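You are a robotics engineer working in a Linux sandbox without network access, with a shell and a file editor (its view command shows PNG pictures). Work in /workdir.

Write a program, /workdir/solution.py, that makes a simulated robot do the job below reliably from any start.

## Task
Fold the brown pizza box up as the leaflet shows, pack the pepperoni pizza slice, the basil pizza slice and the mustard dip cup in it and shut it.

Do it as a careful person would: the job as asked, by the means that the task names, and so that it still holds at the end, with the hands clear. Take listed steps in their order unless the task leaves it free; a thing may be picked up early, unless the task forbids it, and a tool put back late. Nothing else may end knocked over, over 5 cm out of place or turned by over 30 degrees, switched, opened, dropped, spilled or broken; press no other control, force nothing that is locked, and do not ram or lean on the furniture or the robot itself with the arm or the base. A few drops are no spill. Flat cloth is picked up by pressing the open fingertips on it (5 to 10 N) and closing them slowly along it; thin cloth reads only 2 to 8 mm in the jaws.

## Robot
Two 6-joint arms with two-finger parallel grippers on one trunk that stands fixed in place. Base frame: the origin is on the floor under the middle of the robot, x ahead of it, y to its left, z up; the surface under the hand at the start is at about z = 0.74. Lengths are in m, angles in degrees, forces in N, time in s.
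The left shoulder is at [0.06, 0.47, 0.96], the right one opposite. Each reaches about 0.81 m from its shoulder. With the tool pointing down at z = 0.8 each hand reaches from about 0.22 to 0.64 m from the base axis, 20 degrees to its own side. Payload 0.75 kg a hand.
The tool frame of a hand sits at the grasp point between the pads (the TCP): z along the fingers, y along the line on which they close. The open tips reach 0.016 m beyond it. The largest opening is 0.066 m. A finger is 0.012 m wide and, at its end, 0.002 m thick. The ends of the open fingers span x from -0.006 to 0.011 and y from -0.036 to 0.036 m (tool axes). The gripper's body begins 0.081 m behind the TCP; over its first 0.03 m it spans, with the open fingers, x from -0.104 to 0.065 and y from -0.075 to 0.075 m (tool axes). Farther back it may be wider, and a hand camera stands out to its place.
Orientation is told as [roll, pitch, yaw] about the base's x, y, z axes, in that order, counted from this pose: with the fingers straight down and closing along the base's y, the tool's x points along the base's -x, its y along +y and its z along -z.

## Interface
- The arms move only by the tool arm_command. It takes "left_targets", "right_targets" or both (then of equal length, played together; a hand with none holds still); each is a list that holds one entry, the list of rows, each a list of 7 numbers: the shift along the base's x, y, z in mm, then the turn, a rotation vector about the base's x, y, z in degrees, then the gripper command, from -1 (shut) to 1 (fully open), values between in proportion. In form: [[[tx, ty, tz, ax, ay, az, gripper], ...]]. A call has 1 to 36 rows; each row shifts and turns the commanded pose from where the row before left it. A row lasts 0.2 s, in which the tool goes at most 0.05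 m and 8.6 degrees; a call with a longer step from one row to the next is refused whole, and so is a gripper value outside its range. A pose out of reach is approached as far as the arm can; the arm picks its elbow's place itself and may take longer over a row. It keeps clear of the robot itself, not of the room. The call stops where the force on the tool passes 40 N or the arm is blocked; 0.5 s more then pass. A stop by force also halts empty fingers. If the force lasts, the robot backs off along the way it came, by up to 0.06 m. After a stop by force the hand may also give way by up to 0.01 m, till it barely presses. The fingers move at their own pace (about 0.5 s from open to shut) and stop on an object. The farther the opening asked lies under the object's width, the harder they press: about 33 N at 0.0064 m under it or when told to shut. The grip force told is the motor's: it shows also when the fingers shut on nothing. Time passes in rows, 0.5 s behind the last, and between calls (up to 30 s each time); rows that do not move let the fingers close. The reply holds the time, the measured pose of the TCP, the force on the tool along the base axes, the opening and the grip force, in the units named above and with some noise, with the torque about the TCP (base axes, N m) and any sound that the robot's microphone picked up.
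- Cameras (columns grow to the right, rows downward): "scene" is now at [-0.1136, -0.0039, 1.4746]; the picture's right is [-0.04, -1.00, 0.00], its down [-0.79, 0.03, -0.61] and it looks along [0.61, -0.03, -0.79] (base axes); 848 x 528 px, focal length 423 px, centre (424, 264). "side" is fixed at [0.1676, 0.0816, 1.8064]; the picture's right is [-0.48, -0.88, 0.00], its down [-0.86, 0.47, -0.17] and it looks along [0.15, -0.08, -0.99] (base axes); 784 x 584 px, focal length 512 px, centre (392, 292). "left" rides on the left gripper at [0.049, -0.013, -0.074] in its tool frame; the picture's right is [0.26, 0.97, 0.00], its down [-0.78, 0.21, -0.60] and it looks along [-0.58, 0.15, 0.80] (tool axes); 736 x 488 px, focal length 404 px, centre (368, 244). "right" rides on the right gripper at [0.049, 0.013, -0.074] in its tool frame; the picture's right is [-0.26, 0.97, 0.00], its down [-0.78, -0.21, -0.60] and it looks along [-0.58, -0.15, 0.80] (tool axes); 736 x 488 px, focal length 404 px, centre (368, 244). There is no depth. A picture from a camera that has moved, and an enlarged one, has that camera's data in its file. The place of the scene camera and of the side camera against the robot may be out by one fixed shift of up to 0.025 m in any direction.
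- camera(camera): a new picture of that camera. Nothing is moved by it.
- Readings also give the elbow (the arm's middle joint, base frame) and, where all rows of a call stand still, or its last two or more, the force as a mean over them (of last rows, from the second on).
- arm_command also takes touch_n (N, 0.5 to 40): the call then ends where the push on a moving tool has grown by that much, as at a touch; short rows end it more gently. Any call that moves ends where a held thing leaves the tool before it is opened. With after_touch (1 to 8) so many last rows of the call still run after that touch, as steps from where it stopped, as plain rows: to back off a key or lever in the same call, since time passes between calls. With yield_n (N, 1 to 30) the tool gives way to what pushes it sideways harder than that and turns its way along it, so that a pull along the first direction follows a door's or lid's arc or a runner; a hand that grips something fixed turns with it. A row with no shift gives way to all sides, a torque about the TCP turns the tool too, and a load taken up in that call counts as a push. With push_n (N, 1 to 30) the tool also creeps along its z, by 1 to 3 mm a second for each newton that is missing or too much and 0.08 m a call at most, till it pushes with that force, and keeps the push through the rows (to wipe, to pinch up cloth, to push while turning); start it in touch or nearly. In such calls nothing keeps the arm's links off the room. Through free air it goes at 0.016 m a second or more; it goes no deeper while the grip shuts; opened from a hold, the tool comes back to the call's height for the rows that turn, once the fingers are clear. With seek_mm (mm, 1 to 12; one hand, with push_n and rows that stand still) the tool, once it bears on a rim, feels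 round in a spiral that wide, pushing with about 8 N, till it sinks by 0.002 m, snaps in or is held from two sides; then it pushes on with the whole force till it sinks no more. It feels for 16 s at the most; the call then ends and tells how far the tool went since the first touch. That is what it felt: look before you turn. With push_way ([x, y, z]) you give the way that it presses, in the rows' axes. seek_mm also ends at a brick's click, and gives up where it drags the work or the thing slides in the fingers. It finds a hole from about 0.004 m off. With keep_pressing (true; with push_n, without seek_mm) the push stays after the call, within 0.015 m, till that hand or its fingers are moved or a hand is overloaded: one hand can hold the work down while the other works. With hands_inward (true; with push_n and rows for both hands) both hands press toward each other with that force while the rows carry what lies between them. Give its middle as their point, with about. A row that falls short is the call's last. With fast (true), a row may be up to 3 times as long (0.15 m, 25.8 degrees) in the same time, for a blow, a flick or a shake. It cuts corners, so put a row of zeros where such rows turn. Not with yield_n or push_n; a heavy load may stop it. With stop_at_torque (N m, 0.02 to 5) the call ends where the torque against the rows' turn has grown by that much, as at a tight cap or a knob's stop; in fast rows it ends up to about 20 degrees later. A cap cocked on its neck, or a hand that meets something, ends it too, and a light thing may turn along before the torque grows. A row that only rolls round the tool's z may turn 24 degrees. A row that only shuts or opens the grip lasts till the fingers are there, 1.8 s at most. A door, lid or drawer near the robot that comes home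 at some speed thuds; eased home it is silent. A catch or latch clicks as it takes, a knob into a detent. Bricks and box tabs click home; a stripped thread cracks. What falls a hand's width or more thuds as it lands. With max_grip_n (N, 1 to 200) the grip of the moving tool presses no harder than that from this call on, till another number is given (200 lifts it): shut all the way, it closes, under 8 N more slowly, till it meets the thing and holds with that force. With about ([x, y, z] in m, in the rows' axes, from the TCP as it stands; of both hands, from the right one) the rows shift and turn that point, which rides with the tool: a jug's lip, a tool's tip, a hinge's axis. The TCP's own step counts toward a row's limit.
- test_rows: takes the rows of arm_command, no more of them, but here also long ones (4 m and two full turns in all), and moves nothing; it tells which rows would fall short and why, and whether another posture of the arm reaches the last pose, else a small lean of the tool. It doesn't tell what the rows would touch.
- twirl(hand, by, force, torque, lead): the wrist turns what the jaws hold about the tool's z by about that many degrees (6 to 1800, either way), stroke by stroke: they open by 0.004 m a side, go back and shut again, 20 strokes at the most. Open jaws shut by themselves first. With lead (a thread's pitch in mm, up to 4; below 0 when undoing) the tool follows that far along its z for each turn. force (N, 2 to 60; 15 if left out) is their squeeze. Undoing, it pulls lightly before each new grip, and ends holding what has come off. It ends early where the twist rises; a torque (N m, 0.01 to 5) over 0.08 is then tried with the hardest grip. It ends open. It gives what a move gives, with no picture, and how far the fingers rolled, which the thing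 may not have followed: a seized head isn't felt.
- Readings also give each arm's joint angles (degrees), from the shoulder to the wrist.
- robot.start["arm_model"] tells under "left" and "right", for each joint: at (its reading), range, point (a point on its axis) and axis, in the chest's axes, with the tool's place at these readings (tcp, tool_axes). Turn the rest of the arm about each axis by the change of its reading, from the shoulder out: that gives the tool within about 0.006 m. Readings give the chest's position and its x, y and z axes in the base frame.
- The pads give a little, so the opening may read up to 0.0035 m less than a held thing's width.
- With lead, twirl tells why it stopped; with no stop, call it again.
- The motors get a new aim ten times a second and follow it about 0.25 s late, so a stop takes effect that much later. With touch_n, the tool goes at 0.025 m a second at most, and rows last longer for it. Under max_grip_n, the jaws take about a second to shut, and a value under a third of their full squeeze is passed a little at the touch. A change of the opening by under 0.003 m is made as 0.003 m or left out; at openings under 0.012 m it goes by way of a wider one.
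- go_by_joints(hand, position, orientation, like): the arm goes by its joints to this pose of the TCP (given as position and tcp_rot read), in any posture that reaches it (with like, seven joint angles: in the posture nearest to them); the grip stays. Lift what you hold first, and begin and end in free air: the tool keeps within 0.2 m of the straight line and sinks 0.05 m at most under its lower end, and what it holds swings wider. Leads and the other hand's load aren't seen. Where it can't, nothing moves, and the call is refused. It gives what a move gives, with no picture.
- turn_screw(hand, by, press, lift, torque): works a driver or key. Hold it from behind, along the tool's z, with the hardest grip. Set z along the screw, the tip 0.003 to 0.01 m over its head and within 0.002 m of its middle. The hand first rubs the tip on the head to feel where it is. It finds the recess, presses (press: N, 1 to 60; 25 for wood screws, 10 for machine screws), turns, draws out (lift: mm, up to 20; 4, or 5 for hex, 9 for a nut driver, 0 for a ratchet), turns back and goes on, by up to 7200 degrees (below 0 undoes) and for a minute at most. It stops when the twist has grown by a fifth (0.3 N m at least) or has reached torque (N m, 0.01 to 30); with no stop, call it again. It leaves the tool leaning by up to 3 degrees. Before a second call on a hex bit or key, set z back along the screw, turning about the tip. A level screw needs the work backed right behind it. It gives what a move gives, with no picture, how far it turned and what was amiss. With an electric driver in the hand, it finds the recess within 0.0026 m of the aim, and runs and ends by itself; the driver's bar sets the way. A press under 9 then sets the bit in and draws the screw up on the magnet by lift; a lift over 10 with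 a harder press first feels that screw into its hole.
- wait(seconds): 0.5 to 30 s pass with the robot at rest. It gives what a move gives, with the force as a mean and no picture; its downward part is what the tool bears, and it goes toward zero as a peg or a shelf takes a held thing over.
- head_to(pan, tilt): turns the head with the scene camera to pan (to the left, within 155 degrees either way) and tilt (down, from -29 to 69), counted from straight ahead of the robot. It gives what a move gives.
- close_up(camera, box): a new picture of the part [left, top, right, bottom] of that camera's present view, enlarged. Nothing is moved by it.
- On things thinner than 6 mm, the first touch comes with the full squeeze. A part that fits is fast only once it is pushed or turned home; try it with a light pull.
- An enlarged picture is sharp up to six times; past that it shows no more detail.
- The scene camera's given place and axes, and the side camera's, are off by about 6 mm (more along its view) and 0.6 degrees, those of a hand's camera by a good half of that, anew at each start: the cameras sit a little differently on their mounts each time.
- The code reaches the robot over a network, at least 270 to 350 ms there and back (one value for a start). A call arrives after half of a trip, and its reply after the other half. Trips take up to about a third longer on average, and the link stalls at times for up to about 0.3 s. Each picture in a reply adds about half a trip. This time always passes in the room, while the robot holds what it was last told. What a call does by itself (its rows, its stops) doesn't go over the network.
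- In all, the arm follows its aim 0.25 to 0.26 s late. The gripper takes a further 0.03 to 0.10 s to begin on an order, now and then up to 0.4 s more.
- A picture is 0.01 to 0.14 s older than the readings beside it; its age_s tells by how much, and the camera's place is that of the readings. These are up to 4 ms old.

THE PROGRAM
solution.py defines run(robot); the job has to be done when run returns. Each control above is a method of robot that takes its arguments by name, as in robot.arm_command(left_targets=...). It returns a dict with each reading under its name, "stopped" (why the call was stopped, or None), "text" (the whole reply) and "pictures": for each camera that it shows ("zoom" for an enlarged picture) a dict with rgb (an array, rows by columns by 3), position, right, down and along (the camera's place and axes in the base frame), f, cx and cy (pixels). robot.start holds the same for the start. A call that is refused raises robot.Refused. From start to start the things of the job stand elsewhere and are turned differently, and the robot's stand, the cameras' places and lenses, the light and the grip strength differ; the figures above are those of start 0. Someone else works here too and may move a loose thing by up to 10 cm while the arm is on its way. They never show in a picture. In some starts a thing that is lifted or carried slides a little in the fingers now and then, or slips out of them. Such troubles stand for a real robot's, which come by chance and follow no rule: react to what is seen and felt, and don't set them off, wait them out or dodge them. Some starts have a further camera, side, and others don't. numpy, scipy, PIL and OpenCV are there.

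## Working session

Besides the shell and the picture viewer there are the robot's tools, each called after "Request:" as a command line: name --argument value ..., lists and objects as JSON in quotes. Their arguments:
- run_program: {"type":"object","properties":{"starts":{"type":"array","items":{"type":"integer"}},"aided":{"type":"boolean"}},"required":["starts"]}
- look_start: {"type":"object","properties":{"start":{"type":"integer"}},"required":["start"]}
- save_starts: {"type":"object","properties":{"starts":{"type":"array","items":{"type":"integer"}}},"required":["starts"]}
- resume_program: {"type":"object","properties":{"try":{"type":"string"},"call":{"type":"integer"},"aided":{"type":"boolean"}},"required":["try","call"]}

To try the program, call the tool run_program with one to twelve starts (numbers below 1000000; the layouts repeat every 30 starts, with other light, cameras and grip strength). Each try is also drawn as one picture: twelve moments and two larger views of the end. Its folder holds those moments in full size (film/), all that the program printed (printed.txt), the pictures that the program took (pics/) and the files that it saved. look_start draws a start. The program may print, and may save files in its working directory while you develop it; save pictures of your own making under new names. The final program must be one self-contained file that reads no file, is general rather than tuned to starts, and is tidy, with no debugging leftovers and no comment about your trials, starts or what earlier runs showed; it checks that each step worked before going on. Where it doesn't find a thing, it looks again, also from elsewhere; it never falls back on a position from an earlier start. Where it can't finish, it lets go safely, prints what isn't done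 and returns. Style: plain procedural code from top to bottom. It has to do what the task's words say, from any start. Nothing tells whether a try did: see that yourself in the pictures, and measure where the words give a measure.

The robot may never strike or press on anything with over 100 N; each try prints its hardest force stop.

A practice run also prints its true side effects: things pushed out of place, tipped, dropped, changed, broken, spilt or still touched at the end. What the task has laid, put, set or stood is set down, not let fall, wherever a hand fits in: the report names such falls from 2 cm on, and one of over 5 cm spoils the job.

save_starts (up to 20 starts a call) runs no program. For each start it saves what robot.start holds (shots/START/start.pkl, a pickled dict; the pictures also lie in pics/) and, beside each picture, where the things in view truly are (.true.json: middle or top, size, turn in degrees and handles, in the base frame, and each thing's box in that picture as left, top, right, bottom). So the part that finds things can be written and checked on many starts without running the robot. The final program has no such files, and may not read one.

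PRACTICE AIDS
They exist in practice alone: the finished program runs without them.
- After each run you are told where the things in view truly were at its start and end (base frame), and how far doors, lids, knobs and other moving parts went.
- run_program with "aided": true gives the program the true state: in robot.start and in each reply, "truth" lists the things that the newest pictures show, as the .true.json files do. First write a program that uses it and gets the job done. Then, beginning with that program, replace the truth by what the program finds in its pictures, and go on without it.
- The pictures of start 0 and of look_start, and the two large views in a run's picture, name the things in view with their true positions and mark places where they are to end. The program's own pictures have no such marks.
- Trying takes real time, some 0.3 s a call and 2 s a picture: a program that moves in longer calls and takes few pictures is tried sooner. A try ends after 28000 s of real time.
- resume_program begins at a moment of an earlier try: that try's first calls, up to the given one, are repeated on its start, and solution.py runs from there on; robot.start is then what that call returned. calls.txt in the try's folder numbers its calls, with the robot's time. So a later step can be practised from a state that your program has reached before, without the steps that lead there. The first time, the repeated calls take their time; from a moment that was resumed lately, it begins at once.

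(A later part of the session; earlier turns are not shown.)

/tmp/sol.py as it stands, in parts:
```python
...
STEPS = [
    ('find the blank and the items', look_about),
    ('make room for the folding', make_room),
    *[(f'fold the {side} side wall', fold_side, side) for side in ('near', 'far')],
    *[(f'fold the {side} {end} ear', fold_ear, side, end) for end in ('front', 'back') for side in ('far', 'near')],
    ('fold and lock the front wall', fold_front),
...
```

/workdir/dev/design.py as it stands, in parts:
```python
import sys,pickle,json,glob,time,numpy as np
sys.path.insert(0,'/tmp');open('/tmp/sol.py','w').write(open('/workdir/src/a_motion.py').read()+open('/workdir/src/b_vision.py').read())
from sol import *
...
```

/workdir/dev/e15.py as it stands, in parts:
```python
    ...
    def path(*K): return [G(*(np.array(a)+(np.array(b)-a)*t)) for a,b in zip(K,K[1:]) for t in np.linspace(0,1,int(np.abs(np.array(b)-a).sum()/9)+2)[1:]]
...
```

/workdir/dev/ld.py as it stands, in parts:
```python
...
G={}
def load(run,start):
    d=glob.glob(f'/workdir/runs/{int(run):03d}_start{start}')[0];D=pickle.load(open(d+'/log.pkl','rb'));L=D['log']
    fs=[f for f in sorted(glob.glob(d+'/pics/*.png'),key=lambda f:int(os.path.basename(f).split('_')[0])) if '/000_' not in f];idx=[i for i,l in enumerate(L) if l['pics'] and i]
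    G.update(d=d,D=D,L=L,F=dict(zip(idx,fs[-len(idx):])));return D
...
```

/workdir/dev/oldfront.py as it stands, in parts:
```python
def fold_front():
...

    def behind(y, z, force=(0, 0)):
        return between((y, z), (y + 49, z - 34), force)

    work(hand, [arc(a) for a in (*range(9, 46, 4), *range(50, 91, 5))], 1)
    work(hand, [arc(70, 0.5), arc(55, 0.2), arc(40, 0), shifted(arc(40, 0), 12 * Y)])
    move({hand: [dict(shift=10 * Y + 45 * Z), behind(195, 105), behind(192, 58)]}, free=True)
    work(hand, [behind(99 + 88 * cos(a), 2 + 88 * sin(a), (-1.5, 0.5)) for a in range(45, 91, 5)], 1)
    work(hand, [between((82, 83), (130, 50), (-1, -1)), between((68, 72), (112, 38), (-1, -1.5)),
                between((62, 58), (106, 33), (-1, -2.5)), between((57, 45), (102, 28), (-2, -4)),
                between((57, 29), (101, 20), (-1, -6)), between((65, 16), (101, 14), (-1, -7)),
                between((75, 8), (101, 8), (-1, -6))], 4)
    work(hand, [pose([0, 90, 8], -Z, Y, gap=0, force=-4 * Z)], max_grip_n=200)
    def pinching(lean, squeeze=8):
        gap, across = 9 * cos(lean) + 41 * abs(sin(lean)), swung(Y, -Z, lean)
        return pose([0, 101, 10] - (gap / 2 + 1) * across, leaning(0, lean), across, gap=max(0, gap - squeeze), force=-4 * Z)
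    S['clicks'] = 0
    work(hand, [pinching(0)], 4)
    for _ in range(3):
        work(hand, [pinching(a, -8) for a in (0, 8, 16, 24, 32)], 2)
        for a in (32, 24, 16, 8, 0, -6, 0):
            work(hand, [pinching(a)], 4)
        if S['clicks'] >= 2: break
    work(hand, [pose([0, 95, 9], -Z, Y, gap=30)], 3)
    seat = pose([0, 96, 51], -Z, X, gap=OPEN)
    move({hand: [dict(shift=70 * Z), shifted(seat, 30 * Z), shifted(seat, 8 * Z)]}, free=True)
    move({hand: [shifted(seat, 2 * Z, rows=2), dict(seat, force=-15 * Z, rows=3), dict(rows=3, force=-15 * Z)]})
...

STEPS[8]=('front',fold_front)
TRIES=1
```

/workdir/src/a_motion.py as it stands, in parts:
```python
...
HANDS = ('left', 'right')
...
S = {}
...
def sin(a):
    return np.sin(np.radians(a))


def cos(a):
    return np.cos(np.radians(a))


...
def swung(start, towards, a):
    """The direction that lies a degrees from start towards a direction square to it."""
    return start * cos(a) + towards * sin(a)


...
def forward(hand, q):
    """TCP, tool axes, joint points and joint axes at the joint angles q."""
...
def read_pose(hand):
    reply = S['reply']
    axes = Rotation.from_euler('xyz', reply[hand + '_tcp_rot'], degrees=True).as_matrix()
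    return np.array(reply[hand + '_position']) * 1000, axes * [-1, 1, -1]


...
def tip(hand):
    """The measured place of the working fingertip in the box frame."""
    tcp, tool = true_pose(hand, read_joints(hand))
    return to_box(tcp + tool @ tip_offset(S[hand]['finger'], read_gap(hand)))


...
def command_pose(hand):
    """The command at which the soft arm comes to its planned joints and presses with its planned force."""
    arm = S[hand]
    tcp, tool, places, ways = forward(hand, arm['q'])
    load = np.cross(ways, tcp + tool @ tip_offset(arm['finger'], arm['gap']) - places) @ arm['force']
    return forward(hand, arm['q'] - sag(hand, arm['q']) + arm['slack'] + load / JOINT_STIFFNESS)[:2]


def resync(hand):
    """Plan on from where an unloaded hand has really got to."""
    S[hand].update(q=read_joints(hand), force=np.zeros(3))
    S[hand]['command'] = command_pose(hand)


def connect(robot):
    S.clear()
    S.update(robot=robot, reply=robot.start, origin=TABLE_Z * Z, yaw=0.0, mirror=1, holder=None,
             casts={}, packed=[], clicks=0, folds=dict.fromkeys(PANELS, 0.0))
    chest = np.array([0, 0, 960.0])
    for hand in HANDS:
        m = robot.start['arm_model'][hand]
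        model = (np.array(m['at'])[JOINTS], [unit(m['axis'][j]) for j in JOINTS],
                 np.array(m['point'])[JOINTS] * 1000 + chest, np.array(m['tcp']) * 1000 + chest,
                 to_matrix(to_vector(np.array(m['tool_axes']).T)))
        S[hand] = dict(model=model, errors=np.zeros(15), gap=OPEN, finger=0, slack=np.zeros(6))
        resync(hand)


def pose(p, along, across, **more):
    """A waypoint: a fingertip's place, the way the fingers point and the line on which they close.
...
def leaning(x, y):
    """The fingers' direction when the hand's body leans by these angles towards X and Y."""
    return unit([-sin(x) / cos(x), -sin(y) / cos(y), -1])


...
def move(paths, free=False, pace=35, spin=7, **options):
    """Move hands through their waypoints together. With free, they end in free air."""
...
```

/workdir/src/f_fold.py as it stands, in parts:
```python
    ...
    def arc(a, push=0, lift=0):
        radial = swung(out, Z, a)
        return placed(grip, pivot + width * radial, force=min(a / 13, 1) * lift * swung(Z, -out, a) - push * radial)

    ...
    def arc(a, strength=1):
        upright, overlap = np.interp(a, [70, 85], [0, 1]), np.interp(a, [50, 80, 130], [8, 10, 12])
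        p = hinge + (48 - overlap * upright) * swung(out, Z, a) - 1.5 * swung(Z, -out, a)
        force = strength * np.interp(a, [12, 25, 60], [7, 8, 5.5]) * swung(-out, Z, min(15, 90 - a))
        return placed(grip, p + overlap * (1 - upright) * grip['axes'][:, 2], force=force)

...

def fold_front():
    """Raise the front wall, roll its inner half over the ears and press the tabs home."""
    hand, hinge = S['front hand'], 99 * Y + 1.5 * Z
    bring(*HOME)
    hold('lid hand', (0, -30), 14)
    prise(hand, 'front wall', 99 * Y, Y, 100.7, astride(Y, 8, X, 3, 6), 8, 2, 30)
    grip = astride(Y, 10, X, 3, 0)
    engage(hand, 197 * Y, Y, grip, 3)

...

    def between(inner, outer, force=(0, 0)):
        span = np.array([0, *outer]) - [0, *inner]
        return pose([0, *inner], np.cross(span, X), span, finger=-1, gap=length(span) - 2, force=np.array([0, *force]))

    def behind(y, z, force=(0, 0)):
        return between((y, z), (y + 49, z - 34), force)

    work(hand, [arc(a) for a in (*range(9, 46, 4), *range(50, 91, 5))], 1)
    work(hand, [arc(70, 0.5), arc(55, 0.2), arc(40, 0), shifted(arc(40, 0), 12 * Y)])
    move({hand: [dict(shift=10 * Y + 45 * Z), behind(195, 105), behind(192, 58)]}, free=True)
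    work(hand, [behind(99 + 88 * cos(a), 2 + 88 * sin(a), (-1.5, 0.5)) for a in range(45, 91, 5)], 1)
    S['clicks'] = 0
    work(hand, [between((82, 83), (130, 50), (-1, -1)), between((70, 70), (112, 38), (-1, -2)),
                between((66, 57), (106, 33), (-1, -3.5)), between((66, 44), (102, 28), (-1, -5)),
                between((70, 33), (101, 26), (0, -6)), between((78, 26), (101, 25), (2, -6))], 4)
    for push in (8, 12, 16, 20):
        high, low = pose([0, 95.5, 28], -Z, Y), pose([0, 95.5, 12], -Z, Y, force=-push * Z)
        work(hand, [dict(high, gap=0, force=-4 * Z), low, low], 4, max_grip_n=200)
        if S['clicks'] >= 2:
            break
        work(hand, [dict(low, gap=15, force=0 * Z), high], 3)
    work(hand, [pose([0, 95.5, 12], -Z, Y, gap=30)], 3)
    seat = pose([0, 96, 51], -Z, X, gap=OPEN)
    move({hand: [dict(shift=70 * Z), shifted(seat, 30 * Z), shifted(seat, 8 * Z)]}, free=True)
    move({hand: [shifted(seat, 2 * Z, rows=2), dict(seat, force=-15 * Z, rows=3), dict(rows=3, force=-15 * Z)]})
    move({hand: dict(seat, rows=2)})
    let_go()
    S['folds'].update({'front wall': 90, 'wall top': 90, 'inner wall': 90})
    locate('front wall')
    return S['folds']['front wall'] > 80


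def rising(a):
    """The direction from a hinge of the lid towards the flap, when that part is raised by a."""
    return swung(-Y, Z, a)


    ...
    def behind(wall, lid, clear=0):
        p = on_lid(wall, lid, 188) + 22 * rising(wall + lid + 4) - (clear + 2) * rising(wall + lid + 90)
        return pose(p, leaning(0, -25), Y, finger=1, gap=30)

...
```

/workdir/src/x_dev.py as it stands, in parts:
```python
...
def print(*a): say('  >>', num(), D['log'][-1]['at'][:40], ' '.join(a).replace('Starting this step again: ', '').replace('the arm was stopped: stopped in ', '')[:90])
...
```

View /workdir/runs/060_start3/film.png

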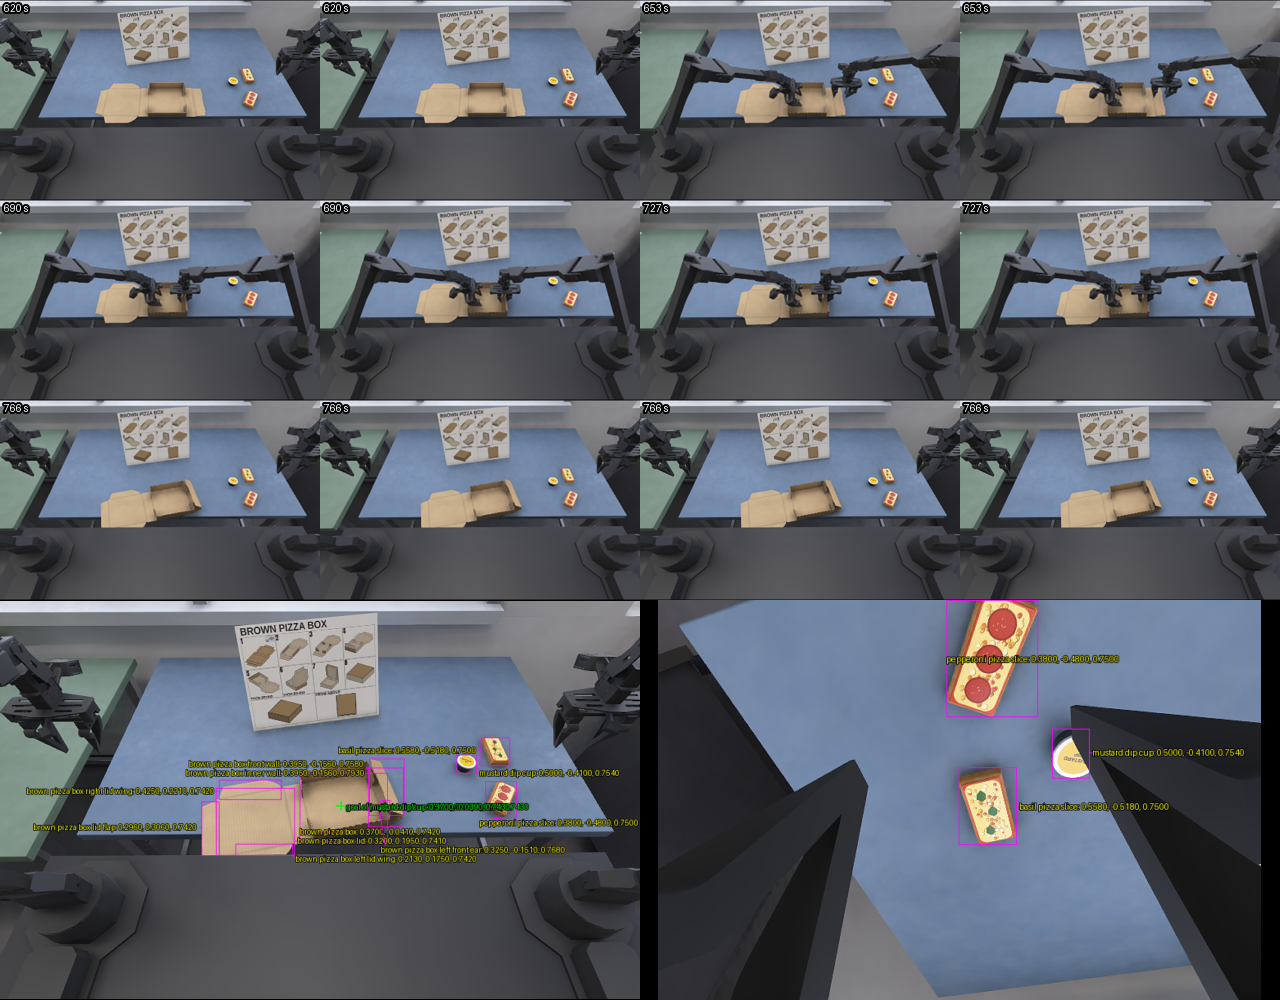

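```bash
cd /workdir && cat dev/ld.py; cat > /tmp/st.py <<'E'
import sys;sys.path.insert(0,'/workdir/dev')
from ld import *
for run,n,rng in ((59,3,range(292,303)),(60,3,[291,292,293,296,297,298,299,306,307,308,315,316,317,323,324]),(58,3,range(295,301)),(54,1,range(88,94)),(54,13,range(53,59))):
    D=load(run,n);L=G['L'];n0=D['n0']
    for i in rng:
        l=L[i-n0];j=max(k for k in G['F'] if k<i-n0)
        S.clear();S.update(copy.deepcopy(L[j]['S']));S['reply']=l['r']
        if 'left_position' not in l['r']: continue
        o=[]
        for h in HANDS:
            f,q,F=l['tips'][h];S[h].update(q=q,force=F,finger=f,slack=np.zeros(6))
            c=command_pose(h)[0];rp=read_pose(h)[0];S[h]['force']=0*F;c0=command_pose(h)[0];p=forward(h,q)[0]
            o.append(f"{h[0]} read-plan{np.round(rp-p)} sag{np.round(c0-p)} load{np.round(c-c0)} Fz={l['r'][h+'_ft_force'][2]:.0f}")
        print(run,i,*o,(l['r'].get('stopped') or '')[8:24])
E
python3 /tmp/st.py | sed 's/\.//g; s/  */ /g'
```

```text
# offline access to a run: load(run,start) -> log; state(i) restores S as it was at call i and returns the view
import sys,pickle,glob,os,copy,numpy as np
open('/tmp/sol.py','w').write(''.join(open(f).read() for f in sorted(glob.glob('/workdir/src/[a-w]_*.py'))));sys.path.insert(0,'/tmp')
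import sol
from sol import *
np.set_printoptions(suppress=True,precision=2,linewidth=200)
G={}
def load(run,start):
    d=glob.glob(f'/workdir/runs/{int(run):03d}_start{start}')[0];D=pickle.load(open(d+'/log.pkl','rb'));L=D['log']
    fs=[f for f in sorted(glob.glob(d+'/pics/*.png'),key=lambda f:int(os.path.basename(f).split('_')[0])) if '/000_' not in f];idx=[i for i,l in enumerate(L) if l['pics'] and i]
    G.update(d=d,D=D,L=L,F=dict(zip(idx,fs[-len(idx):])));return D
def reply(i):
    l=G['L'][i];c=next(iter(l['pics']));return dict(l['r'],pictures={c:dict(l['pics'][c],rgb=cv2.imread(G['F'][i])[...,::-1])})
def state(i):
    l=G['L'][i];S.clear();S.update(copy.deepcopy(l['S']));S['reply']=[m['r'] for m in G['L'][:i+1] if 'left_position' in m['r']][-1]
    if 'scene' in S: S['scene']['warmth']=np.zeros(S['scene']['warmth'])
    v=picture(l['k']['camera'],reply(i))
    if l['k']['camera']=='scene' and 'scene' in S: v.update(at=S['scene']['at'],axes=S['scene']['axes'])
    return v
def truth(i):
    T={}
    for l in G['L'][:i+1]:
        for t in l['r'].get('truth',[]): T[''.join(w[0] for w in t['name'].replace('brown pizza box','').split()) or 'box']=t
    return T
def overlay(v,fn=None):
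    o=np.ascontiguousarray(v['rgb'][...,::-1]).astype('u1')
    for p in card_points(S['folds']): cv2.polylines(o,[np.round(project(v,to_world(p[1]))*8).astype('i4')],True,(0,255,0),1,16,3)
    if fn: cv2.imwrite(fn,o)
    return o
59 292 l read-plan[ 4 -1 -1] sag[ 4 -5 14] load[-12 9 -23] Fz=18 r read-plan[4 1 3] sag[ 4 4 10] load[-5 1 -4] Fz=8 
59 293 l read-plan[ 4 -1 -1] sag[ 4 -5 14] load[-11 10 -23] Fz=17 r read-plan[ 0 1 -2] sag[ 4 4 11] load[-5 -2 -8] Fz=5 
59 294 l read-plan[ 4 -1 -1] sag[ 4 -5 14] load[-11 10 -23] Fz=6 r read-plan[-1 0 -4] sag[ 4 4 11] load[-5 -3 -9] Fz=1 in row 4 (right 
59 295 l read-plan[ 4 -1 -1] sag[ 4 -5 14] load[-11 10 -23] Fz=9 r read-plan[-1 0 -4] sag[ 4 4 11] load[-5 -3 -9] Fz=-2 
59 296 l read-plan[ 4 -1 -1] sag[ 4 -5 14] load[-11 10 -23] Fz=5 r read-plan[-1 0 2] sag[ 4 5 11] load[-5 -2 -7] Fz=2 in row 4 (right 
59 297 l read-plan[ 4 -1 -1] sag[ 4 -5 14] load[-11 10 -23] Fz=9 r read-plan[-1 0 2] sag[ 4 5 11] load[-5 -2 -7] Fz=3 
59 298 l read-plan[ 4 1 -1] sag[ 4 -5 14] load[-10 11 -24] Fz=9 r read-plan[ 1 -2 1] sag[ 4 5 11] load[-2 -2 -5] Fz=-4 
59 299 l read-plan[ 2 -1 -1] sag[ 4 -5 14] load[-10 11 -24] Fz=9 r read-plan[-1 2 3] sag[ 4 4 10] load[-2 -2 -4] Fz=-0 
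59 300 l read-plan[ 2 -1 -1] sag[ 4 -5 14] load[-10 11 -24] Fz=9 r read-plan[-1 5 6] sag[ 4 4 10] load[0 0 0] Fz=-4 
59 301 l read-plan[ 2 -1 -1] sag[ 4 -5 14] load[-10 11 -24] Fz=9 r read-plan[3 3 9] sag[ 3 4 10] load[0 0 0] Fz=1 
59 302 l read-plan[ 2 -1 -1] sag[ 4 -5 14] load[-10 11 -24] Fz=7 r read-plan[1 1 0] sag[ 3 4 10] load[ -7 -8 -18] Fz=23 
60 291 l read-plan[ 3 -1 -1] sag[ 4 -5 14] load[-11 10 -23] Fz=17 r read-plan[1 3 1] sag[4 3 9] load[-2 3 1] Fz=1 
60 292 l read-plan[ 3 -1 -1] sag[ 4 -5 14] load[-11 10 -23] Fz=5 r read-plan[-2 -1 -5] sag[ 4 5 11] load[-5 -2 -7] Fz=5 in row 28 (right
60 293 l read-plan[ 3 -1 -1] sag[ 4 -5 14] load[-11 10 -23] Fz=12 r read-plan[-2 1 -4] sag[ 4 5 11] load[-5 -2 -7] Fz=3 
60 296 l read-plan[-7 -7 2] sag[ 4 -5 14] load[-10 11 -24] Fz=17 r read-plan[-13 4 -6] sag[ 4 4 10] load[-2 -2 -5] Fz=-9 
60 297 l read-plan[-7 -7 3] sag[ 4 -5 14] load[-10 11 -24] Fz=-1 r read-plan[-13 2 -7] sag[ 4 4 10] load[-2 -2 -5] Fz=0 in row 1 (right 
60 298 l read-plan[-6 -7 4] sag[ 4 -5 14] load[-10 11 -24] Fz=4 r read-plan[-12 1 -7] sag[ 4 4 10] load[-2 -2 -5] Fz=-4 in row 2 (right 
60 299 l read-plan[-6 -7 3] sag[ 4 -5 14] load[-10 11 -24] Fz=15 r read-plan[-12 1 -7] sag[ 4 4 10] load[-2 -2 -5] Fz=-0 
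60 306 l read-plan[-4 -5 3] sag[ 4 -5 14] load[-10 11 -24] Fz=16 r read-plan[-7 5 -4] sag[ 4 4 10] load[-2 -2 -5] Fz=-6 
60 307 l read-plan[-5 -6 4] sag[ 4 -5 14] load[-10 11 -24] Fz=3 r read-plan[-8 1 -7] sag[ 4 4 10] load[-2 -2 -5] Fz=-3 in row 2 (right 
60 308 l read-plan[-5 -6 3] sag[ 4 -5 14] load[-10 11 -24] Fz=17 r read-plan[-8 1 -7] sag[ 4 4 10] load[-2 -2 -5] Fz=-1 
60 315 l read-plan[-4 -3 -1] sag[ 4 -5 14] load[-10 11 -24] Fz=14 r read-plan[-4 2 -4] sag[ 4 4 10] load[-2 -2 -5] Fz=1 
60 316 l read-plan[-4 -3 -1] sag[ 4 -5 14] load[-10 11 -24] Fz=14 r read-plan[-4 2 -4] sag[ 4 4 10] load[-2 -2 -5] Fz=0 
60 317 l read-plan[-4 -3 -1] sag[ 4 -5 14] load[-10 11 -24] Fz=13 r read-plan[-5 1 -7] sag[ 4 4 10] load[-3 -2 -5] Fz=10 
60 323 l read-plan[-3 -2 -1] sag[ 4 -5 14] load[-10 11 -24] Fz=17 r read-plan[-3 2 -5] sag[ 4 4 10] load[0 0 0] Fz=2 
60 324 l read-plan[-10 -7 -1] sag[ 4 -5 14] load[-10 11 -24] Fz=16 r read-plan[-2 -1 -8] sag[ 3 4 10] load[0 0 0] Fz=1 
58 295 l read-plan[ 3 -1 -1] sag[ 4 -5 14] load[-11 10 -23] Fz=17 r read-plan[3 2 2] sag[ 4 4 10] load[-5 -1 -6] Fz=8 
58 296 l read-plan[ 3 -1 -1] sag[ 4 -5 14] load[-10 11 -24] Fz=7 r read-plan[ 3 0 -0] sag[ 4 4 10] load[-4 -4 -8] Fz=4 in row 4 (right 
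58 297 l read-plan[ 3 -1 -1] sag[ 4 -5 14] load[-10 11 -24] Fz=9 r read-plan[3 0 0] sag[ 4 4 10] load[-4 -4 -8] Fz=4 
58 298 l read-plan[ 3 -1 -1] sag[ 4 -5 14] load[ -8 14 -25] Fz=3 r read-plan[2 1 3] sag[ 4 4 11] load[-1 -9 -9] Fz=2 in row 4 (right 
58 299 l read-plan[ 3 -0 -1] sag[ 4 -5 14] load[ -8 14 -25] Fz=9 r read-plan[2 1 3] sag[ 4 4 11] load[-1 -9 -9] Fz=3 
58 300 l read-plan[ 2 -1 -0] sag[ 4 -5 14] load[-10 11 -24] Fz=12 r read-plan[-0 3 2] sag[ 4 4 10] load[-2 -2 -5] Fz=-1 Traceback (most recent call last):
  File "/tmp/st.py", line 11, in <module>
    f,q,F=l['tips'][h];S[h].update(q=q,force=F,finger=f,slack=np.zeros(6))
          ~^^^^^^^^
KeyError: 'tips'
```

```bash
cd /workdir && python3 - <<'E'
import pickle,glob
for d in sorted(glob.glob('runs/05[3-6]_*')):
    try: D=pickle.load(open(d+'/log.pkl','rb'))
    except Exception as e: continue
    print(d[5:],[max(l['r'].get(h+'_grip_force',0) for l in D['log']) for h in ('left','right')],end='; ')
print()
for d,a,b in (('056_start0',247,250),('056_start11',264,267),('056_start3',292,295),('058_start3',299,303),('059_start3',297,300)):
    D=pickle.load(open('runs/'+d+'/log.pkl','rb'))
    print(d,[(l['r']['left_grip_force'],l['r']['right_grip_force']) for l in D['log'][a-D['n0']:b-D['n0']]])
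E
```

```text
053_start0 [0.2, 0.1]; 053_start10 [0.1, 0.1]; 053_start3 [0.2, 0.1]; 053_start8 [0.1, 0.1]; 054_start1 [4.3, 5.5]; 054_start10 [2.9, 0.2]; 054_start13 [7.5, 4.1]; 054_start5 [3.4, 6.0]; 054_start7 [5.1, 4.8]; 054_start8 [3.1, 4.6]; 055_start0 [19.0, 5.2]; 055_start1 [16.1, 2.6]; 055_start11 [17.1, 3.4]; 055_start18 [17.2, 6.6]; 055_start3 [3.6, 20.1]; 055_start7 [28.3, 17.3]; 056_start0 [28.8, 33.5]; 056_start11 [32.7, 33.6]; 056_start3 [19.8, 20.7]; 
056_start0 [(6.1, 0.0), (25.9, 0.1), (28.8, 0.0)]
056_start11 [(6.4, 0.0), (30.6, 0.0), (32.7, 0.0)]
056_start3 [(0.0, 2.6), (0.1, 18.9), (0.1, 19.8)]
058_start3 [(0.1, 1.4), (0.1, 17.8), (0.1, 18.0), (0.1, 18.4)]
059_start3 [(0.1, 3.4), (0.0, 16.4), (0.1, 19.4)]
```

```bash
cd /workdir && python3 - <<'E'
p='src/a_motion.py';s=open(p).read()
s=s.replace("""        for hand in HANDS:
            resync(hand)
        if 'left the tool'""","""        for hand in HANDS:
            S[hand]['slack'] = np.zeros(6)
            resync(hand)
        if 'left the tool'""")
open(p,'w').write(s)
p='src/f_fold.py';s=open(p).read()
a=s.index("    move({hand: [dict(shift=10 * Y + 45 * Z), behind(195, 105)");b=s.index("    seat = pose([0, 96, 51]")
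s=s[:a]+'''    move({hand: [dict(shift=10 * Y + 45 * Z), behind(195, 105), behind(192, 58)]}, free=True, max_grip_n=200)
    work(hand, [behind(99 + 88 * cos(a), 2 + 88 * sin(a), (-1.5, 0.5)) for a in range(45, 91, 5)], 1)
    S['clicks'] = 0
    work(hand, [between((82, 83), (130, 50), (-1, -1)), between((70, 70), (112, 38), (-1, -2)),
                between((66, 57), (106, 33), (-1, -3.5)), between((66, 44), (102, 28), (-1, -5)),
                between((66, 32), (101, 24), (-1, -5))], 4)
    for _ in range(5):
        for push in (1, 3, 5, 7, 9):
            work(hand, [between((72, 13), (101, 13), (-1, -push))], 4)
            if tip(hand)[2] < 13.5:
                break
        height = tip(hand)[2]
        work(hand, [pinching(0, height, 0, gap=20), pinching(0, height)], 6)
        work(hand, [pinching(a, height) for a in (8, 16, 8, 0, -8, 0)], 3)
        if S['clicks'] >= 2:
            break
        work(hand, [pinching(0, height, -12), pinching(15, 20, -8), pinching(30, 20, -8), pinching(30, 20)], 4)
        work(hand, [pinching(a, 20) for a in (22, 15, 8, 0, -6)] + [pinching(0, 20, -18)], 3)
    work(hand, [pinching(0, 13, -20)], 3)
'''+s[b:]
s=s.replace('''    work(hand, [arc(a) for a in (*range(9, 46, 4), *range(50, 91, 5))], 1)
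    work(hand, [arc(70, 0.5)''','''    def pinching(lean, height, squeeze=9, **more):
        gap, across = 9 * cos(lean) + (51 - height) * abs(sin(lean)), swung(Y, -Z, lean)
        return dict(pose([0, 101, height] - (gap / 2 + 1) * across, leaning(0, lean), across,
                         gap=max(0, gap - squeeze), force=-2 * Z), **more)

    work(hand, [arc(a) for a in (*range(9, 46, 4), *range(50, 91, 5))], 1)
    work(hand, [arc(70, 0.5)''')
s=s.replace("[pinching(0, height, 0, gap=20), pinching(0, height)], 6","[pinching(0, height), pinching(0, height)], 4").replace("squeeze=9, **more","squeeze=9").replace('''        return dict(pose([0, 101, height] - (gap / 2 + 1) * across, leaning(0, lean), across,
                         gap=max(0, gap - squeeze), force=-2 * Z), **more)''','''        return pose([0, 101, height] - (gap / 2 + 1) * across, leaning(0, lean), across,
                    gap=max(0, gap - squeeze), force=-2 * Z)''')
open(p,'w').write(s)
a=s.index('def fold_front');b=s.index('def rising')
t=s[a:b].replace("between((70, 70), (112, 38), (-1, -2))","between((68, 72), (112, 38), (-1, -1.5))").replace("between((66, 57), (106, 33), (-1, -3.5)), between((66, 44), (102, 28), (-1, -5))","between((62, 58), (106, 33), (-1, -2.5)), between((57, 45), (102, 28), (-2, -4))").replace("between((66, 32), (101, 24), (-1, -5))","between((57, 29), (101, 20), (-1, -4))")
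open('dev/oldfront.py','w').write(t+'''
STEPS[8]=('front',fold_front)
TRIES=1
_work=work
def work(hand,ws,rows=2,**k):
    if rows==3:
        for w in ws: _work(hand,[w],rows,**k)
    else: _work(hand,ws,rows,**k)
''')
E
./mkr 56 3 8 8 dev/oldfront.py
```

```text
try 056_start3 call 261
```

Request:
resume_program --try "056_start3" --call 261 --aided true

```text
start 3: the program ran to its end; ended at 859 s after 116 calls; force stops 0; side effects: none; picture: runs/061_start3/film.png
truly, at the start (base frame, m): brown pizza box middle [0.444, -0.094, 0.741], turned 28.0 degrees; pepperoni pizza slice middle [0.454, 0.358, 0.75], turned 146.0 degrees; brown pizza box inside top [0.443, -0.093, 0.743], turned 28.0 degrees; basil pizza slice middle [0.664, 0.381, 0.75], turned 179.0 degrees; mustard dip cup middle [0.5, -0.41, 0.754], turned -117.0 degrees; brown pizza box right lid wing middle [0.426, 0.173, 0.741], turned to 0.0 degrees (shut 90.0, open 0.0); brown pizza box lid middle [0.331, 0.119, 0.741], turned to -0.0 degrees (shut 90.0, open 0.0); brown pizza box lid flap middle [0.278, 0.22, 0.741], turned to 0.0 degrees (shut 90.0, open 0.0); brown pizza box left back ear middle [0.282, -0.041, 0.741], turned to 0.0 degrees (shut 90.0, open 0.0); brown pizza box left side middle [0.339, -0.149, 0.741], turned to 0.0 degrees (shut 90.0, open 0.0); brown pizza box back wall middle [0.386, 0.015, 0.741], turned to -0.0 degrees (shut 90.0, open 0.0); brown pizza box right back ear middle [0.491, 0.069, 0.741], turned to 0.0 degrees (shut 90.0, open 0.0); brown pizza box left lid wing middle [0.234, 0.072, 0.741], turned to 0.0 degrees (shut 90.0, open 0.0); brown pizza box left front ear middle [0.398, -0.26, 0.741], turned to -0.0 degrees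 (shut 90.0, open 0.0); brown pizza box front wall middle [0.502, -0.203, 0.741], turned to -0.0 degrees (shut 90.0, open 0.0); brown pizza box wall top middle [0.514, -0.227, 0.741], turned to -0.0 degrees (shut 90.0, open 0.0)
truly, at the end (base frame, m): brown pizza box middle [0.368, -0.017, 0.742], turned -1.0 degrees; pepperoni pizza slice middle [0.38, -0.48, 0.75], turned 146.0 degrees; brown pizza box inside top [0.368, -0.016, 0.743], turned -1.0 degrees; basil pizza slice middle [0.558, -0.518, 0.75], turned -180.0 degrees; mustard dip cup middle [0.5, -0.41, 0.754], turned -117.0 degrees; brown pizza box lid flap middle [0.371, 0.337, 0.742], turned to 0.1 degrees (shut 90.0, open 0.0); brown pizza box lid middle [0.37, 0.224, 0.741], turned to 0.0 degrees (shut 90.0, open 0.0); brown pizza box left lid wing middle [0.261, 0.228, 0.742], turned to 0.1 degrees (shut 90.0, open 0.0); brown pizza box right lid wing middle [0.478, 0.226, 0.742], turned to 0.1 degrees (shut 90.0, open 0.0); brown pizza box wall top middle [0.366, -0.146, 0.783], turned to 34.0 degrees (shut 90.0, open 0.0); brown pizza box inner wall middle [0.367, -0.125, 0.795], turned to 72.3 degrees (shut 90.0, open 0.0); brown pizza box front wall middle [0.367, -0.131, 0.761], turned to 52.0 degrees (shut 90.0, open 0.0)
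truly, parts that move: brown pizza box right lid wing turns from 90 (shut) to 0 (open) degrees: 0 at the start, 0 to 0.1 on the way, 0.1 at the end; brown pizza box lid turns from 90 (shut) to 0 (open) degrees: -0 at the start, -0 to -0 on the way, 0 at the end; brown pizza box lid flap turns from 90 (shut) to 0 (open) degrees: 0 at the start, 0 to 0.1 on the way, 0.1 at the end; brown pizza box left back ear turns from 90 (shut) to 0 (open) degrees: 0 at the start, 0 to 85.8 on the way, 85.6 at the end; brown pizza box left side turns from 90 (shut) to 0 (open) degrees: 0 at the start, 0 to 90.2 on the way, 84.9 at the end; brown pizza box back wall turns from 90 (shut) to 0 (open) degrees: -0 at the start, -0 to -0 on the way, 0 at the end; brown pizza box right back ear turns from 90 (shut) to 0 (open) degrees: 0 at the start, 0 to 85.1 on the way, 84.9 at the end; brown pizza box left lid wing turns from 90 (shut) to 0 (open) degrees: 0 at the start, 0 to 0.1 on the way, 0.1 at the end
```

```bash
cd /workdir && ./o | cut -c1-170; python3 dev/tr.py 61 3 291 340 fw,wt,iw,ls,rs | sed 's/ fold_front:/ /; s/ l(.*) g6[56] r(/ r(/' | cut -c1-120
```

```text
== 061_start3
8 front FAIL #377 859s (367 -18 -1) err(-1 -1) 0.6 | seen fw=49 wt=90 iw=90 | true fw=52 wt=34 iw=72
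END #377 858.8
291 1448  r(1 97 90) lag(1 -2 0) F(-3 4 1) g56 fw=85 wt=13 iw=4 ls=84 rs=85
292 1450  r(3 58 29) lag(3 0 -0) F(-2 2 4) g42 fw=89 wt=58 iw=71 ls=86 rs=86
293 1455  r(3 71 17) lag(3 -1 4) F(-1 1 3) g28 fw=89 wt=57 iw=96 ls=87 rs=87
294 1455  r(4 70 16) lag(4 -1 3) F(-0 2 5) g28 fw=89 wt=57 iw=96 ls=87 rs=87
295 1455  r(3 71 14) lag(3 -1 1) F(3 0 1) g28 fw=88 wt=57 iw=98 ls=87 rs=87
296 1455  r(2 71 13) lag(2 -1 -0) F(1 0 1) g28 fw=88 wt=56 iw=99 ls=87 rs=87
297 1459  r(-1 93 10) lag(-1 -2 -3) F(5 -8 -3) g8 fw=90 wt=61 iw=119 ls=88 rs=88
298 1460  r(-2 93 10) lag(-2 -0 -4) F(6 -8 -4) g10 fw=90 wt=60 iw=119 ls=88 rs=88
299 1460  r(-3 91 11) lag(-3 -0 -5) F(5 -8 -6) g15 fw=90 wt=53 iw=119 ls=88 rs=88
300 1460  r(-5 94 11) lag(-5 1 -3) F(-2 1 2) g10 fw=90 wt=59 iw=121 ls=88 rs=88
301 1460  r(-5 95 10) lag(-5 -1 -3) F(-4 3 3) g8 fw=90 wt=60 iw=119 ls=88 rs=88
302 1460  r(-4 95 10) lag(-4 2 -2) F(-7 9 5) g10 fw=90 wt=61 iw=119 ls=88 rs=88
303 1460  r(-4 94 9) lag(-4 -1 -4) F(5 -7 -3) g8 fw=90 wt=60 iw=119 ls=88 rs=88
304 1463  r(-6 89 23) lag(-6 -1 -4) F(2 -5 1) g21 fw=89 wt=46 iw=114 ls=88 rs=88
305 1464  r(-6 90 22) lag(-6 -0 -3) F(-7 4 7) g16 fw=90 wt=52 iw=116 ls=88 rs=88
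306 1464  r(-6 92 21) lag(-6 -0 -2) F(-6 3 7) g13 fw=90 wt=56 iw=117 ls=88 rs=88
307 1464  r(-6 93 20) lag(-6 -0 -1) F(-7 5 8) g9 fw=90 wt=59 iw=120 ls=88 rs=88
308 1464  r(-6 94 19) lag(-6 -2 -1) F(-5 3 6) g8 fw=90 wt=60 iw=119 ls=88 rs=88
309 1464  r(-6 94 19) lag(-6 0 -1) F(-9 8 10) g9 fw=90 wt=61 iw=119 ls=88 rs=88
310 1464  r(-5 93 16) lag(-5 -3 -4) F(4 -7 -3) g28 fw=89 wt=53 iw=111 ls=88 rs=88
311 1455  r(-2 71 11) lag(-2 -1 -2) F(-1 4 3) g27 fw=88 wt=49 iw=106 ls=88 rs=88
312 1459  r(-1 93 9) lag(-1 -3 -2) F(6 -9 -0) g8 fw=90 wt=59 iw=121 ls=88 rs=88
313 1460  r(-2 92 8) lag(-2 -1 -4) F(6 -7 1) g10 fw=90 wt=59 iw=120 ls=88 rs=88
314 1460  r(-3 90 9) lag(-3 -1 -5) F(5 -7 -3) g15 fw=90 wt=53 iw=119 ls=88 rs=88
315 1460  r(-4 93 9) lag(-4 0 -3) F(-2 1 2) g10 fw=90 wt=59 iw=120 ls=88 rs=88
316 1460  r(-4 94 9) lag(-4 -2 -3) F(-4 3 1) g8 fw=90 wt=60 iw=119 ls=88 rs=88
317 1460  r(-4 94 9) lag(-4 1 -2) F(-6 8 3) g10 fw=90 wt=61 iw=119 ls=88 rs=88
318 1460  r(-4 94 8) lag(-4 -2 -3) F(4 -7 -0) g8 fw=90 wt=60 iw=119 ls=88 rs=88
319 1463  r(-7 89 23) lag(-7 -1 -3) F(2 -6 -0) g21 fw=89 wt=45 iw=115 ls=88 rs=88
320 1464  r(-7 90 22) lag(-7 -0 -3) F(-6 3 5) g16 fw=90 wt=51 iw=116 ls=88 rs=88
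321 1464  r(-7 92 20) lag(-7 -0 -2) F(-6 5 8) g13 fw=90 wt=56 iw=118 ls=88 rs=88
322 1464  r(-7 93 19) lag(-7 -1 -2) F(-8 7 8) g10 fw=90 wt=59 iw=120 ls=88 rs=88
323 1464  r(-7 94 18) lag(-7 -2 -2) F(-7 5 8) g8 fw=90 wt=60 iw=119 ls=88 rs=88
324 1464  r(-7 94 18) lag(-7 0 -1) F(-8 7 7) g9 fw=90 wt=61 iw=119 ls=88 rs=88
325 1464  r(-5 93 15) lag(-5 -3 -5) F(3 -5 -4) g28 fw=89 wt=52 iw=111 ls=88 rs=88
326 1455  r(-3 70 11) lag(-3 -2 -2) F(-1 1 1) g27 fw=89 wt=47 iw=108 ls=88 rs=88
327 1459  r(-2 93 8) lag(-2 -3 -3) F(5 -9 -4) g8 fw=91 wt=59 iw=121 ls=88 rs=88
328 1460  r(-2 92 8) lag(-2 -1 -4) F(7 -8 -3) g10 fw=90 wt=59 iw=120 ls=88 rs=88
329 1460  r(-4 90 9) lag(-4 -0 -5) F(5 -7 -6) g16 fw=90 wt=53 iw=119 ls=88 rs=88
330 1460  r(-7 94 8) lag(-7 1 -4) F(-6 4 3) g10 fw=90 wt=59 iw=120 ls=88 rs=88
331 1460  r(-7 95 8) lag(-7 -1 -3) F(-5 3 2) g8 fw=90 wt=60 iw=119 ls=88 rs=88
332 1460  r(-5 95 7) lag(-5 3 -3) F(-8 7 5) g10 fw=90 wt=61 iw=119 ls=88 rs=88
333 1460  r(-4 94 6) lag(-4 -1 -4) F(4 -7 -3) g8 fw=90 wt=60 iw=119 ls=88 rs=88
334 1463  r(-7 89 22) lag(-7 -1 -5) F(2 -7 1) g21 fw=89 wt=45 iw=115 ls=88 rs=88
335 1464  r(-7 91 21) lag(-7 -0 -3) F(-5 3 5) g16 fw=90 wt=51 iw=117 ls=88 rs=88
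336 1464  r(-7 92 20) lag(-7 -0 -3) F(-7 4 6) g13 fw=90 wt=55 iw=118 ls=88 rs=88
337 1464  r(-7 93 19) lag(-7 0 -2) F(-6 6 6) g9 fw=90 wt=60 iw=120 ls=88 rs=88
338 1464  r(-7 94 18) lag(-7 -1 -2) F(-6 3 5) g8 fw=90 wt=60 iw=119 ls=88 rs=88
339 1464  r(-7 94 18) lag(-7 0 -1) F(-7 7 6) g9 fw=90 wt=61 iw=119 ls=88 rs=88
340 1464  r(-6 93 15) lag(-6 -3 -5) F(5 -6 -2) g28 fw=89 wt=52 iw=111 ls=88 rs=88
```

```bash
cd /workdir && python3 - <<'E'
for p in ('src/f_fold.py','dev/oldfront.py'):
    s=open(p).read()
    a=s.index("        work(hand, [pinching(0, height, -12)");b=s.index("    work(hand, [pinching(0, 13, -20)], 3)")
    s=s[:a]+'''        work(hand, [pinching(0, height, -14), between((72, 30), (101, 20)), between((80, 48), (102, 22), (0, -2))], 4)
        work(hand, [between((83, 44), (102, 20), force) for force in ((-2, -12), (-3, -24), (-6, -24), (0, -24), (-1, -4))], 3)
        work(hand, [between((70, 32), (101, 22), (-1, -3))], 3)
'''+s[b:]
    if 'dev' in p: s=s.replace('range(5)','range(3)')
    open(p,'w').write(s)
E
./mkr 56 3 8 8 dev/oldfront.py
```

```text
try 056_start3 call 261
```

Request:
resume_program --try "056_start3" --call 261 --aided true

```text
start 3: the program ran to its end; ended at 807 s after 86 calls; force stops 0; side effects: none; picture: runs/062_start3/film.png
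truly, at the start (base frame, m): brown pizza box middle [0.444, -0.094, 0.741], turned 28.0 degrees; pepperoni pizza slice middle [0.454, 0.358, 0.75], turned 146.0 degrees; brown pizza box inside top [0.443, -0.093, 0.743], turned 28.0 degrees; basil pizza slice middle [0.664, 0.381, 0.75], turned 179.0 degrees; mustard dip cup middle [0.5, -0.41, 0.754], turned -117.0 degrees; brown pizza box right lid wing middle [0.426, 0.173, 0.741], turned to 0.0 degrees (shut 90.0, open 0.0); brown pizza box lid middle [0.331, 0.119, 0.741], turned to -0.0 degrees (shut 90.0, open 0.0); brown pizza box lid flap middle [0.278, 0.22, 0.741], turned to 0.0 degrees (shut 90.0, open 0.0); brown pizza box left back ear middle [0.282, -0.041, 0.741], turned to 0.0 degrees (shut 90.0, open 0.0); brown pizza box left side middle [0.339, -0.149, 0.741], turned to 0.0 degrees (shut 90.0, open 0.0); brown pizza box back wall middle [0.386, 0.015, 0.741], turned to -0.0 degrees (shut 90.0, open 0.0); brown pizza box right back ear middle [0.491, 0.069, 0.741], turned to 0.0 degrees (shut 90.0, open 0.0); brown pizza box left lid wing middle [0.234, 0.072, 0.741], turned to 0.0 degrees (shut 90.0, open 0.0); brown pizza box left front ear middle [0.398, -0.26, 0.741], turned to -0.0 degrees (shut 90.0, open 0.0); brown pizza box front wall middle [0.502, -0.203, 0.741], turned to -0.0 degrees (shut 90.0, open 0.0); brown pizza box wall top middle [0.514, -0.227, 0.741], turned to -0.0 degrees (shut 90.0, open 0.0)
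truly, at the end (base frame, m): brown pizza box middle [0.367, -0.018, 0.742], turned -1.0 degrees; pepperoni pizza slice middle [0.38, -0.48, 0.75], turned 146.0 degrees; brown pizza box inside top [0.367, -0.017, 0.743], turned -1.0 degrees; basil pizza slice middle [0.558, -0.518, 0.75], turned -180.0 degrees; mustard dip cup middle [0.5, -0.41, 0.754], turned -117.0 degrees; brown pizza box lid flap middle [0.375, 0.336, 0.742], turned to 0.1 degrees (shut 90.0, open 0.0); brown pizza box lid middle [0.373, 0.223, 0.741], turned to 0.0 degrees (shut 90.0, open 0.0); brown pizza box left lid wing middle [0.264, 0.229, 0.742], turned to 0.1 degrees (shut 90.0, open 0.0); brown pizza box right lid wing middle [0.481, 0.224, 0.742], turned to 0.1 degrees (shut 90.0, open 0.0); brown pizza box wall top middle [0.364, -0.148, 0.782], turned to 33.7 degrees (shut 90.0, open 0.0); brown pizza box inner wall middle [0.365, -0.126, 0.795], turned to 71.8 degrees (shut 90.0, open 0.0); brown pizza box front wall middle [0.365, -0.133, 0.76], turned to 51.0 degrees (shut 90.0, open 0.0)
truly, parts that move: brown pizza box right lid wing turns from 90 (shut) to 0 (open) degrees: 0 at the start, 0 to 0.1 on the way, 0.1 at the end; brown pizza box lid turns from 90 (shut) to 0 (open) degrees: -0 at the start, -0 to -0 on the way, 0 at the end; brown pizza box lid flap turns from 90 (shut) to 0 (open) degrees: 0 at the start, 0 to 0.1 on the way, 0.1 at the end; brown pizza box left back ear turns from 90 (shut) to 0 (open) degrees: 0 at the start, 0 to 85.8 on the way, 85.7 at the end; brown pizza box left side turns from 90 (shut) to 0 (open) degrees: 0 at the start, 0 to 90 on the way, 84.9 at the end; brown pizza box back wall turns from 90 (shut) to 0 (open) degrees: -0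 at the start, -0 to -0 on the way, 0 at the end; brown pizza box right back ear turns from 90 (shut) to 0 (open) degrees: 0 at the start, 0 to 85.1 on the way, 85 at the end; brown pizza box left lid wing turns from 90 (shut) to 0 (open) degrees: 0 at the start, 0 to 0.1 on the way, 0.1 at the end
```

```bash
cd /workdir && ./o | cut -c1-170; python3 dev/tr.py 62 3 292 330 fw,wt,iw,ls,rs | sed 's/ fold_front:/ /; s/ l(.*) g6[56] r(/ r(/' | cut -c1-120
```

```text
== 062_start3
8 front FAIL #347 807s (367 -19 -1) err(0 -1) -0.2 | seen fw=48 wt=90 iw=90 | true fw=51 wt=34 iw=72
END #347 806.9
292 1451  r(0 56 28) lag(0 -1 -2) F(-1 1 3) g44 fw=87 wt=58 iw=71 ls=86 rs=86
293 1456  r(1 70 14) lag(1 -1 1) F(0 0 2) g28 fw=89 wt=55 iw=98 ls=87 rs=87
294 1456  r(1 70 14) lag(1 -1 1) F(-1 2 4) g28 fw=89 wt=55 iw=99 ls=87 rs=87
295 1456  r(2 71 13) lag(2 -1 0) F(2 0 3) g28 fw=89 wt=55 iw=100 ls=87 rs=87
296 1460  r(-0 94 11) lag(-0 -2 -2) F(6 -8 -3) g8 fw=90 wt=60 iw=120 ls=88 rs=88
297 1461  r(-1 93 10) lag(-1 0 -4) F(6 -6 -3) g10 fw=90 wt=60 iw=120 ls=88 rs=88
298 1461  r(-2 91 11) lag(-2 0 -5) F(6 -6 -5) g15 fw=90 wt=53 iw=119 ls=88 rs=88
299 1461  r(-4 94 11) lag(-4 1 -3) F(-4 1 1) g10 fw=90 wt=58 iw=121 ls=88 rs=88
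300 1461  r(-4 95 11) lag(-4 -1 -2) F(-4 2 1) g8 fw=90 wt=60 iw=119 ls=88 rs=88
301 1461  r(-3 95 11) lag(-3 2 -2) F(-6 8 5) g10 fw=90 wt=61 iw=119 ls=88 rs=88
302 1461  r(-3 94 10) lag(-3 -1 -3) F(4 -7 -3) g8 fw=90 wt=60 iw=119 ls=88 rs=88
303 1464  r(-4 80 44) lag(-4 -1 -3) F(2 -3 -2) g31 fw=84 wt=42 iw=91 ls=88 rs=88
304 1465  r(-4 80 41) lag(-4 -2 -4) F(3 -5 14) g32 fw=86 wt=46 iw=96 ls=89 rs=89
305 1465  r(-5 79 40) lag(-5 -3 -6) F(5 -6 20) g34 fw=86 wt=48 iw=95 ls=89 rs=89
306 1465  r(-5 78 39) lag(-5 -3 -7) F(7 -7 20) g34 fw=85 wt=50 iw=93 ls=89 rs=89
307 1465  r(-5 78 39) lag(-5 -3 -7) F(5 -10 21) g35 fw=85 wt=50 iw=93 ls=89 rs=89
308 1465  r(-6 79 40) lag(-6 -3 -6) F(4 -5 0) g32 fw=85 wt=48 iw=94 ls=89 rs=89
309 1466  r(-3 69 30) lag(-3 -0 -2) F(3 -3 -1) g32 fw=85 wt=39 iw=101 ls=89 rs=89
310 1456  r(-0 72 13) lag(-0 -0 0) F(-3 3 3) g27 fw=88 wt=48 iw=108 ls=89 rs=89
311 1460  r(-0 93 11) lag(-0 -2 -2) F(5 -6 -4) g8 fw=91 wt=59 iw=121 ls=88 rs=89
312 1461  r(-1 93 10) lag(-1 -0 -4) F(7 -7 -4) g10 fw=90 wt=59 iw=120 ls=88 rs=89
313 1461  r(-2 90 11) lag(-2 -0 -5) F(6 -6 -6) g15 fw=90 wt=53 iw=119 ls=88 rs=89
314 1461  r(-3 94 11) lag(-3 1 -4) F(-5 3 2) g10 fw=90 wt=59 iw=120 ls=88 rs=89
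315 1461  r(-3 94 10) lag(-3 -1 -3) F(-4 2 2) g8 fw=90 wt=60 iw=119 ls=88 rs=89
316 1461  r(-2 95 10) lag(-2 2 -2) F(-6 7 3) g10 fw=90 wt=61 iw=119 ls=88 rs=89
317 1461  r(-2 94 9) lag(-2 -1 -4) F(5 -6 -3) g8 fw=90 wt=60 iw=119 ls=88 rs=89
318 1464  r(-4 79 45) lag(-4 -1 -3) F(2 -3 1) g32 fw=82 wt=38 iw=90 ls=88 rs=88
319 1465  r(-4 80 41) lag(-4 -3 -4) F(2 -2 15) g31 fw=85 wt=39 iw=100 ls=89 rs=89
320 1465  r(-4 79 41) lag(-4 -2 -5) F(7 -7 20) g34 fw=85 wt=42 iw=100 ls=89 rs=89
321 1465  r(-4 79 40) lag(-4 -3 -6) F(7 -6 20) g33 fw=85 wt=44 iw=98 ls=89 rs=89
322 1465  r(-5 79 40) lag(-5 -3 -7) F(5 -11 21) g34 fw=85 wt=46 iw=97 ls=89 rs=89
323 1465  r(-5 79 40) lag(-5 -3 -6) F(1 -5 4) g32 fw=85 wt=45 iw=96 ls=89 rs=89
324 1466  r(-3 72 26) lag(-3 2 -6) F(3 -1 -2) g30 fw=87 wt=44 iw=103 ls=89 rs=89
325 1456  r(-1 71 13) lag(-1 -1 0) F(-3 3 2) g28 fw=88 wt=48 iw=107 ls=89 rs=89
326 1460  r(-0 93 11) lag(-0 -2 -2) F(4 -7 -5) g8 fw=91 wt=58 iw=121 ls=88 rs=88
327 1461  r(-1 93 10) lag(-1 -0 -4) F(5 -7 -4) g10 fw=90 wt=59 iw=120 ls=88 rs=88
328 1461  r(-1 91 11) lag(-1 -0 -5) F(4 -6 -8) g15 fw=90 wt=53 iw=119 ls=88 rs=88
329 1461  r(-3 94 11) lag(-3 1 -3) F(-2 1 0) g10 fw=90 wt=58 iw=121 ls=88 rs=88
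330 1461  r(-3 95 10) lag(-3 -1 -3) F(-3 2 2) g8 fw=90 wt=60 iw=119 ls=88 rs=88
```

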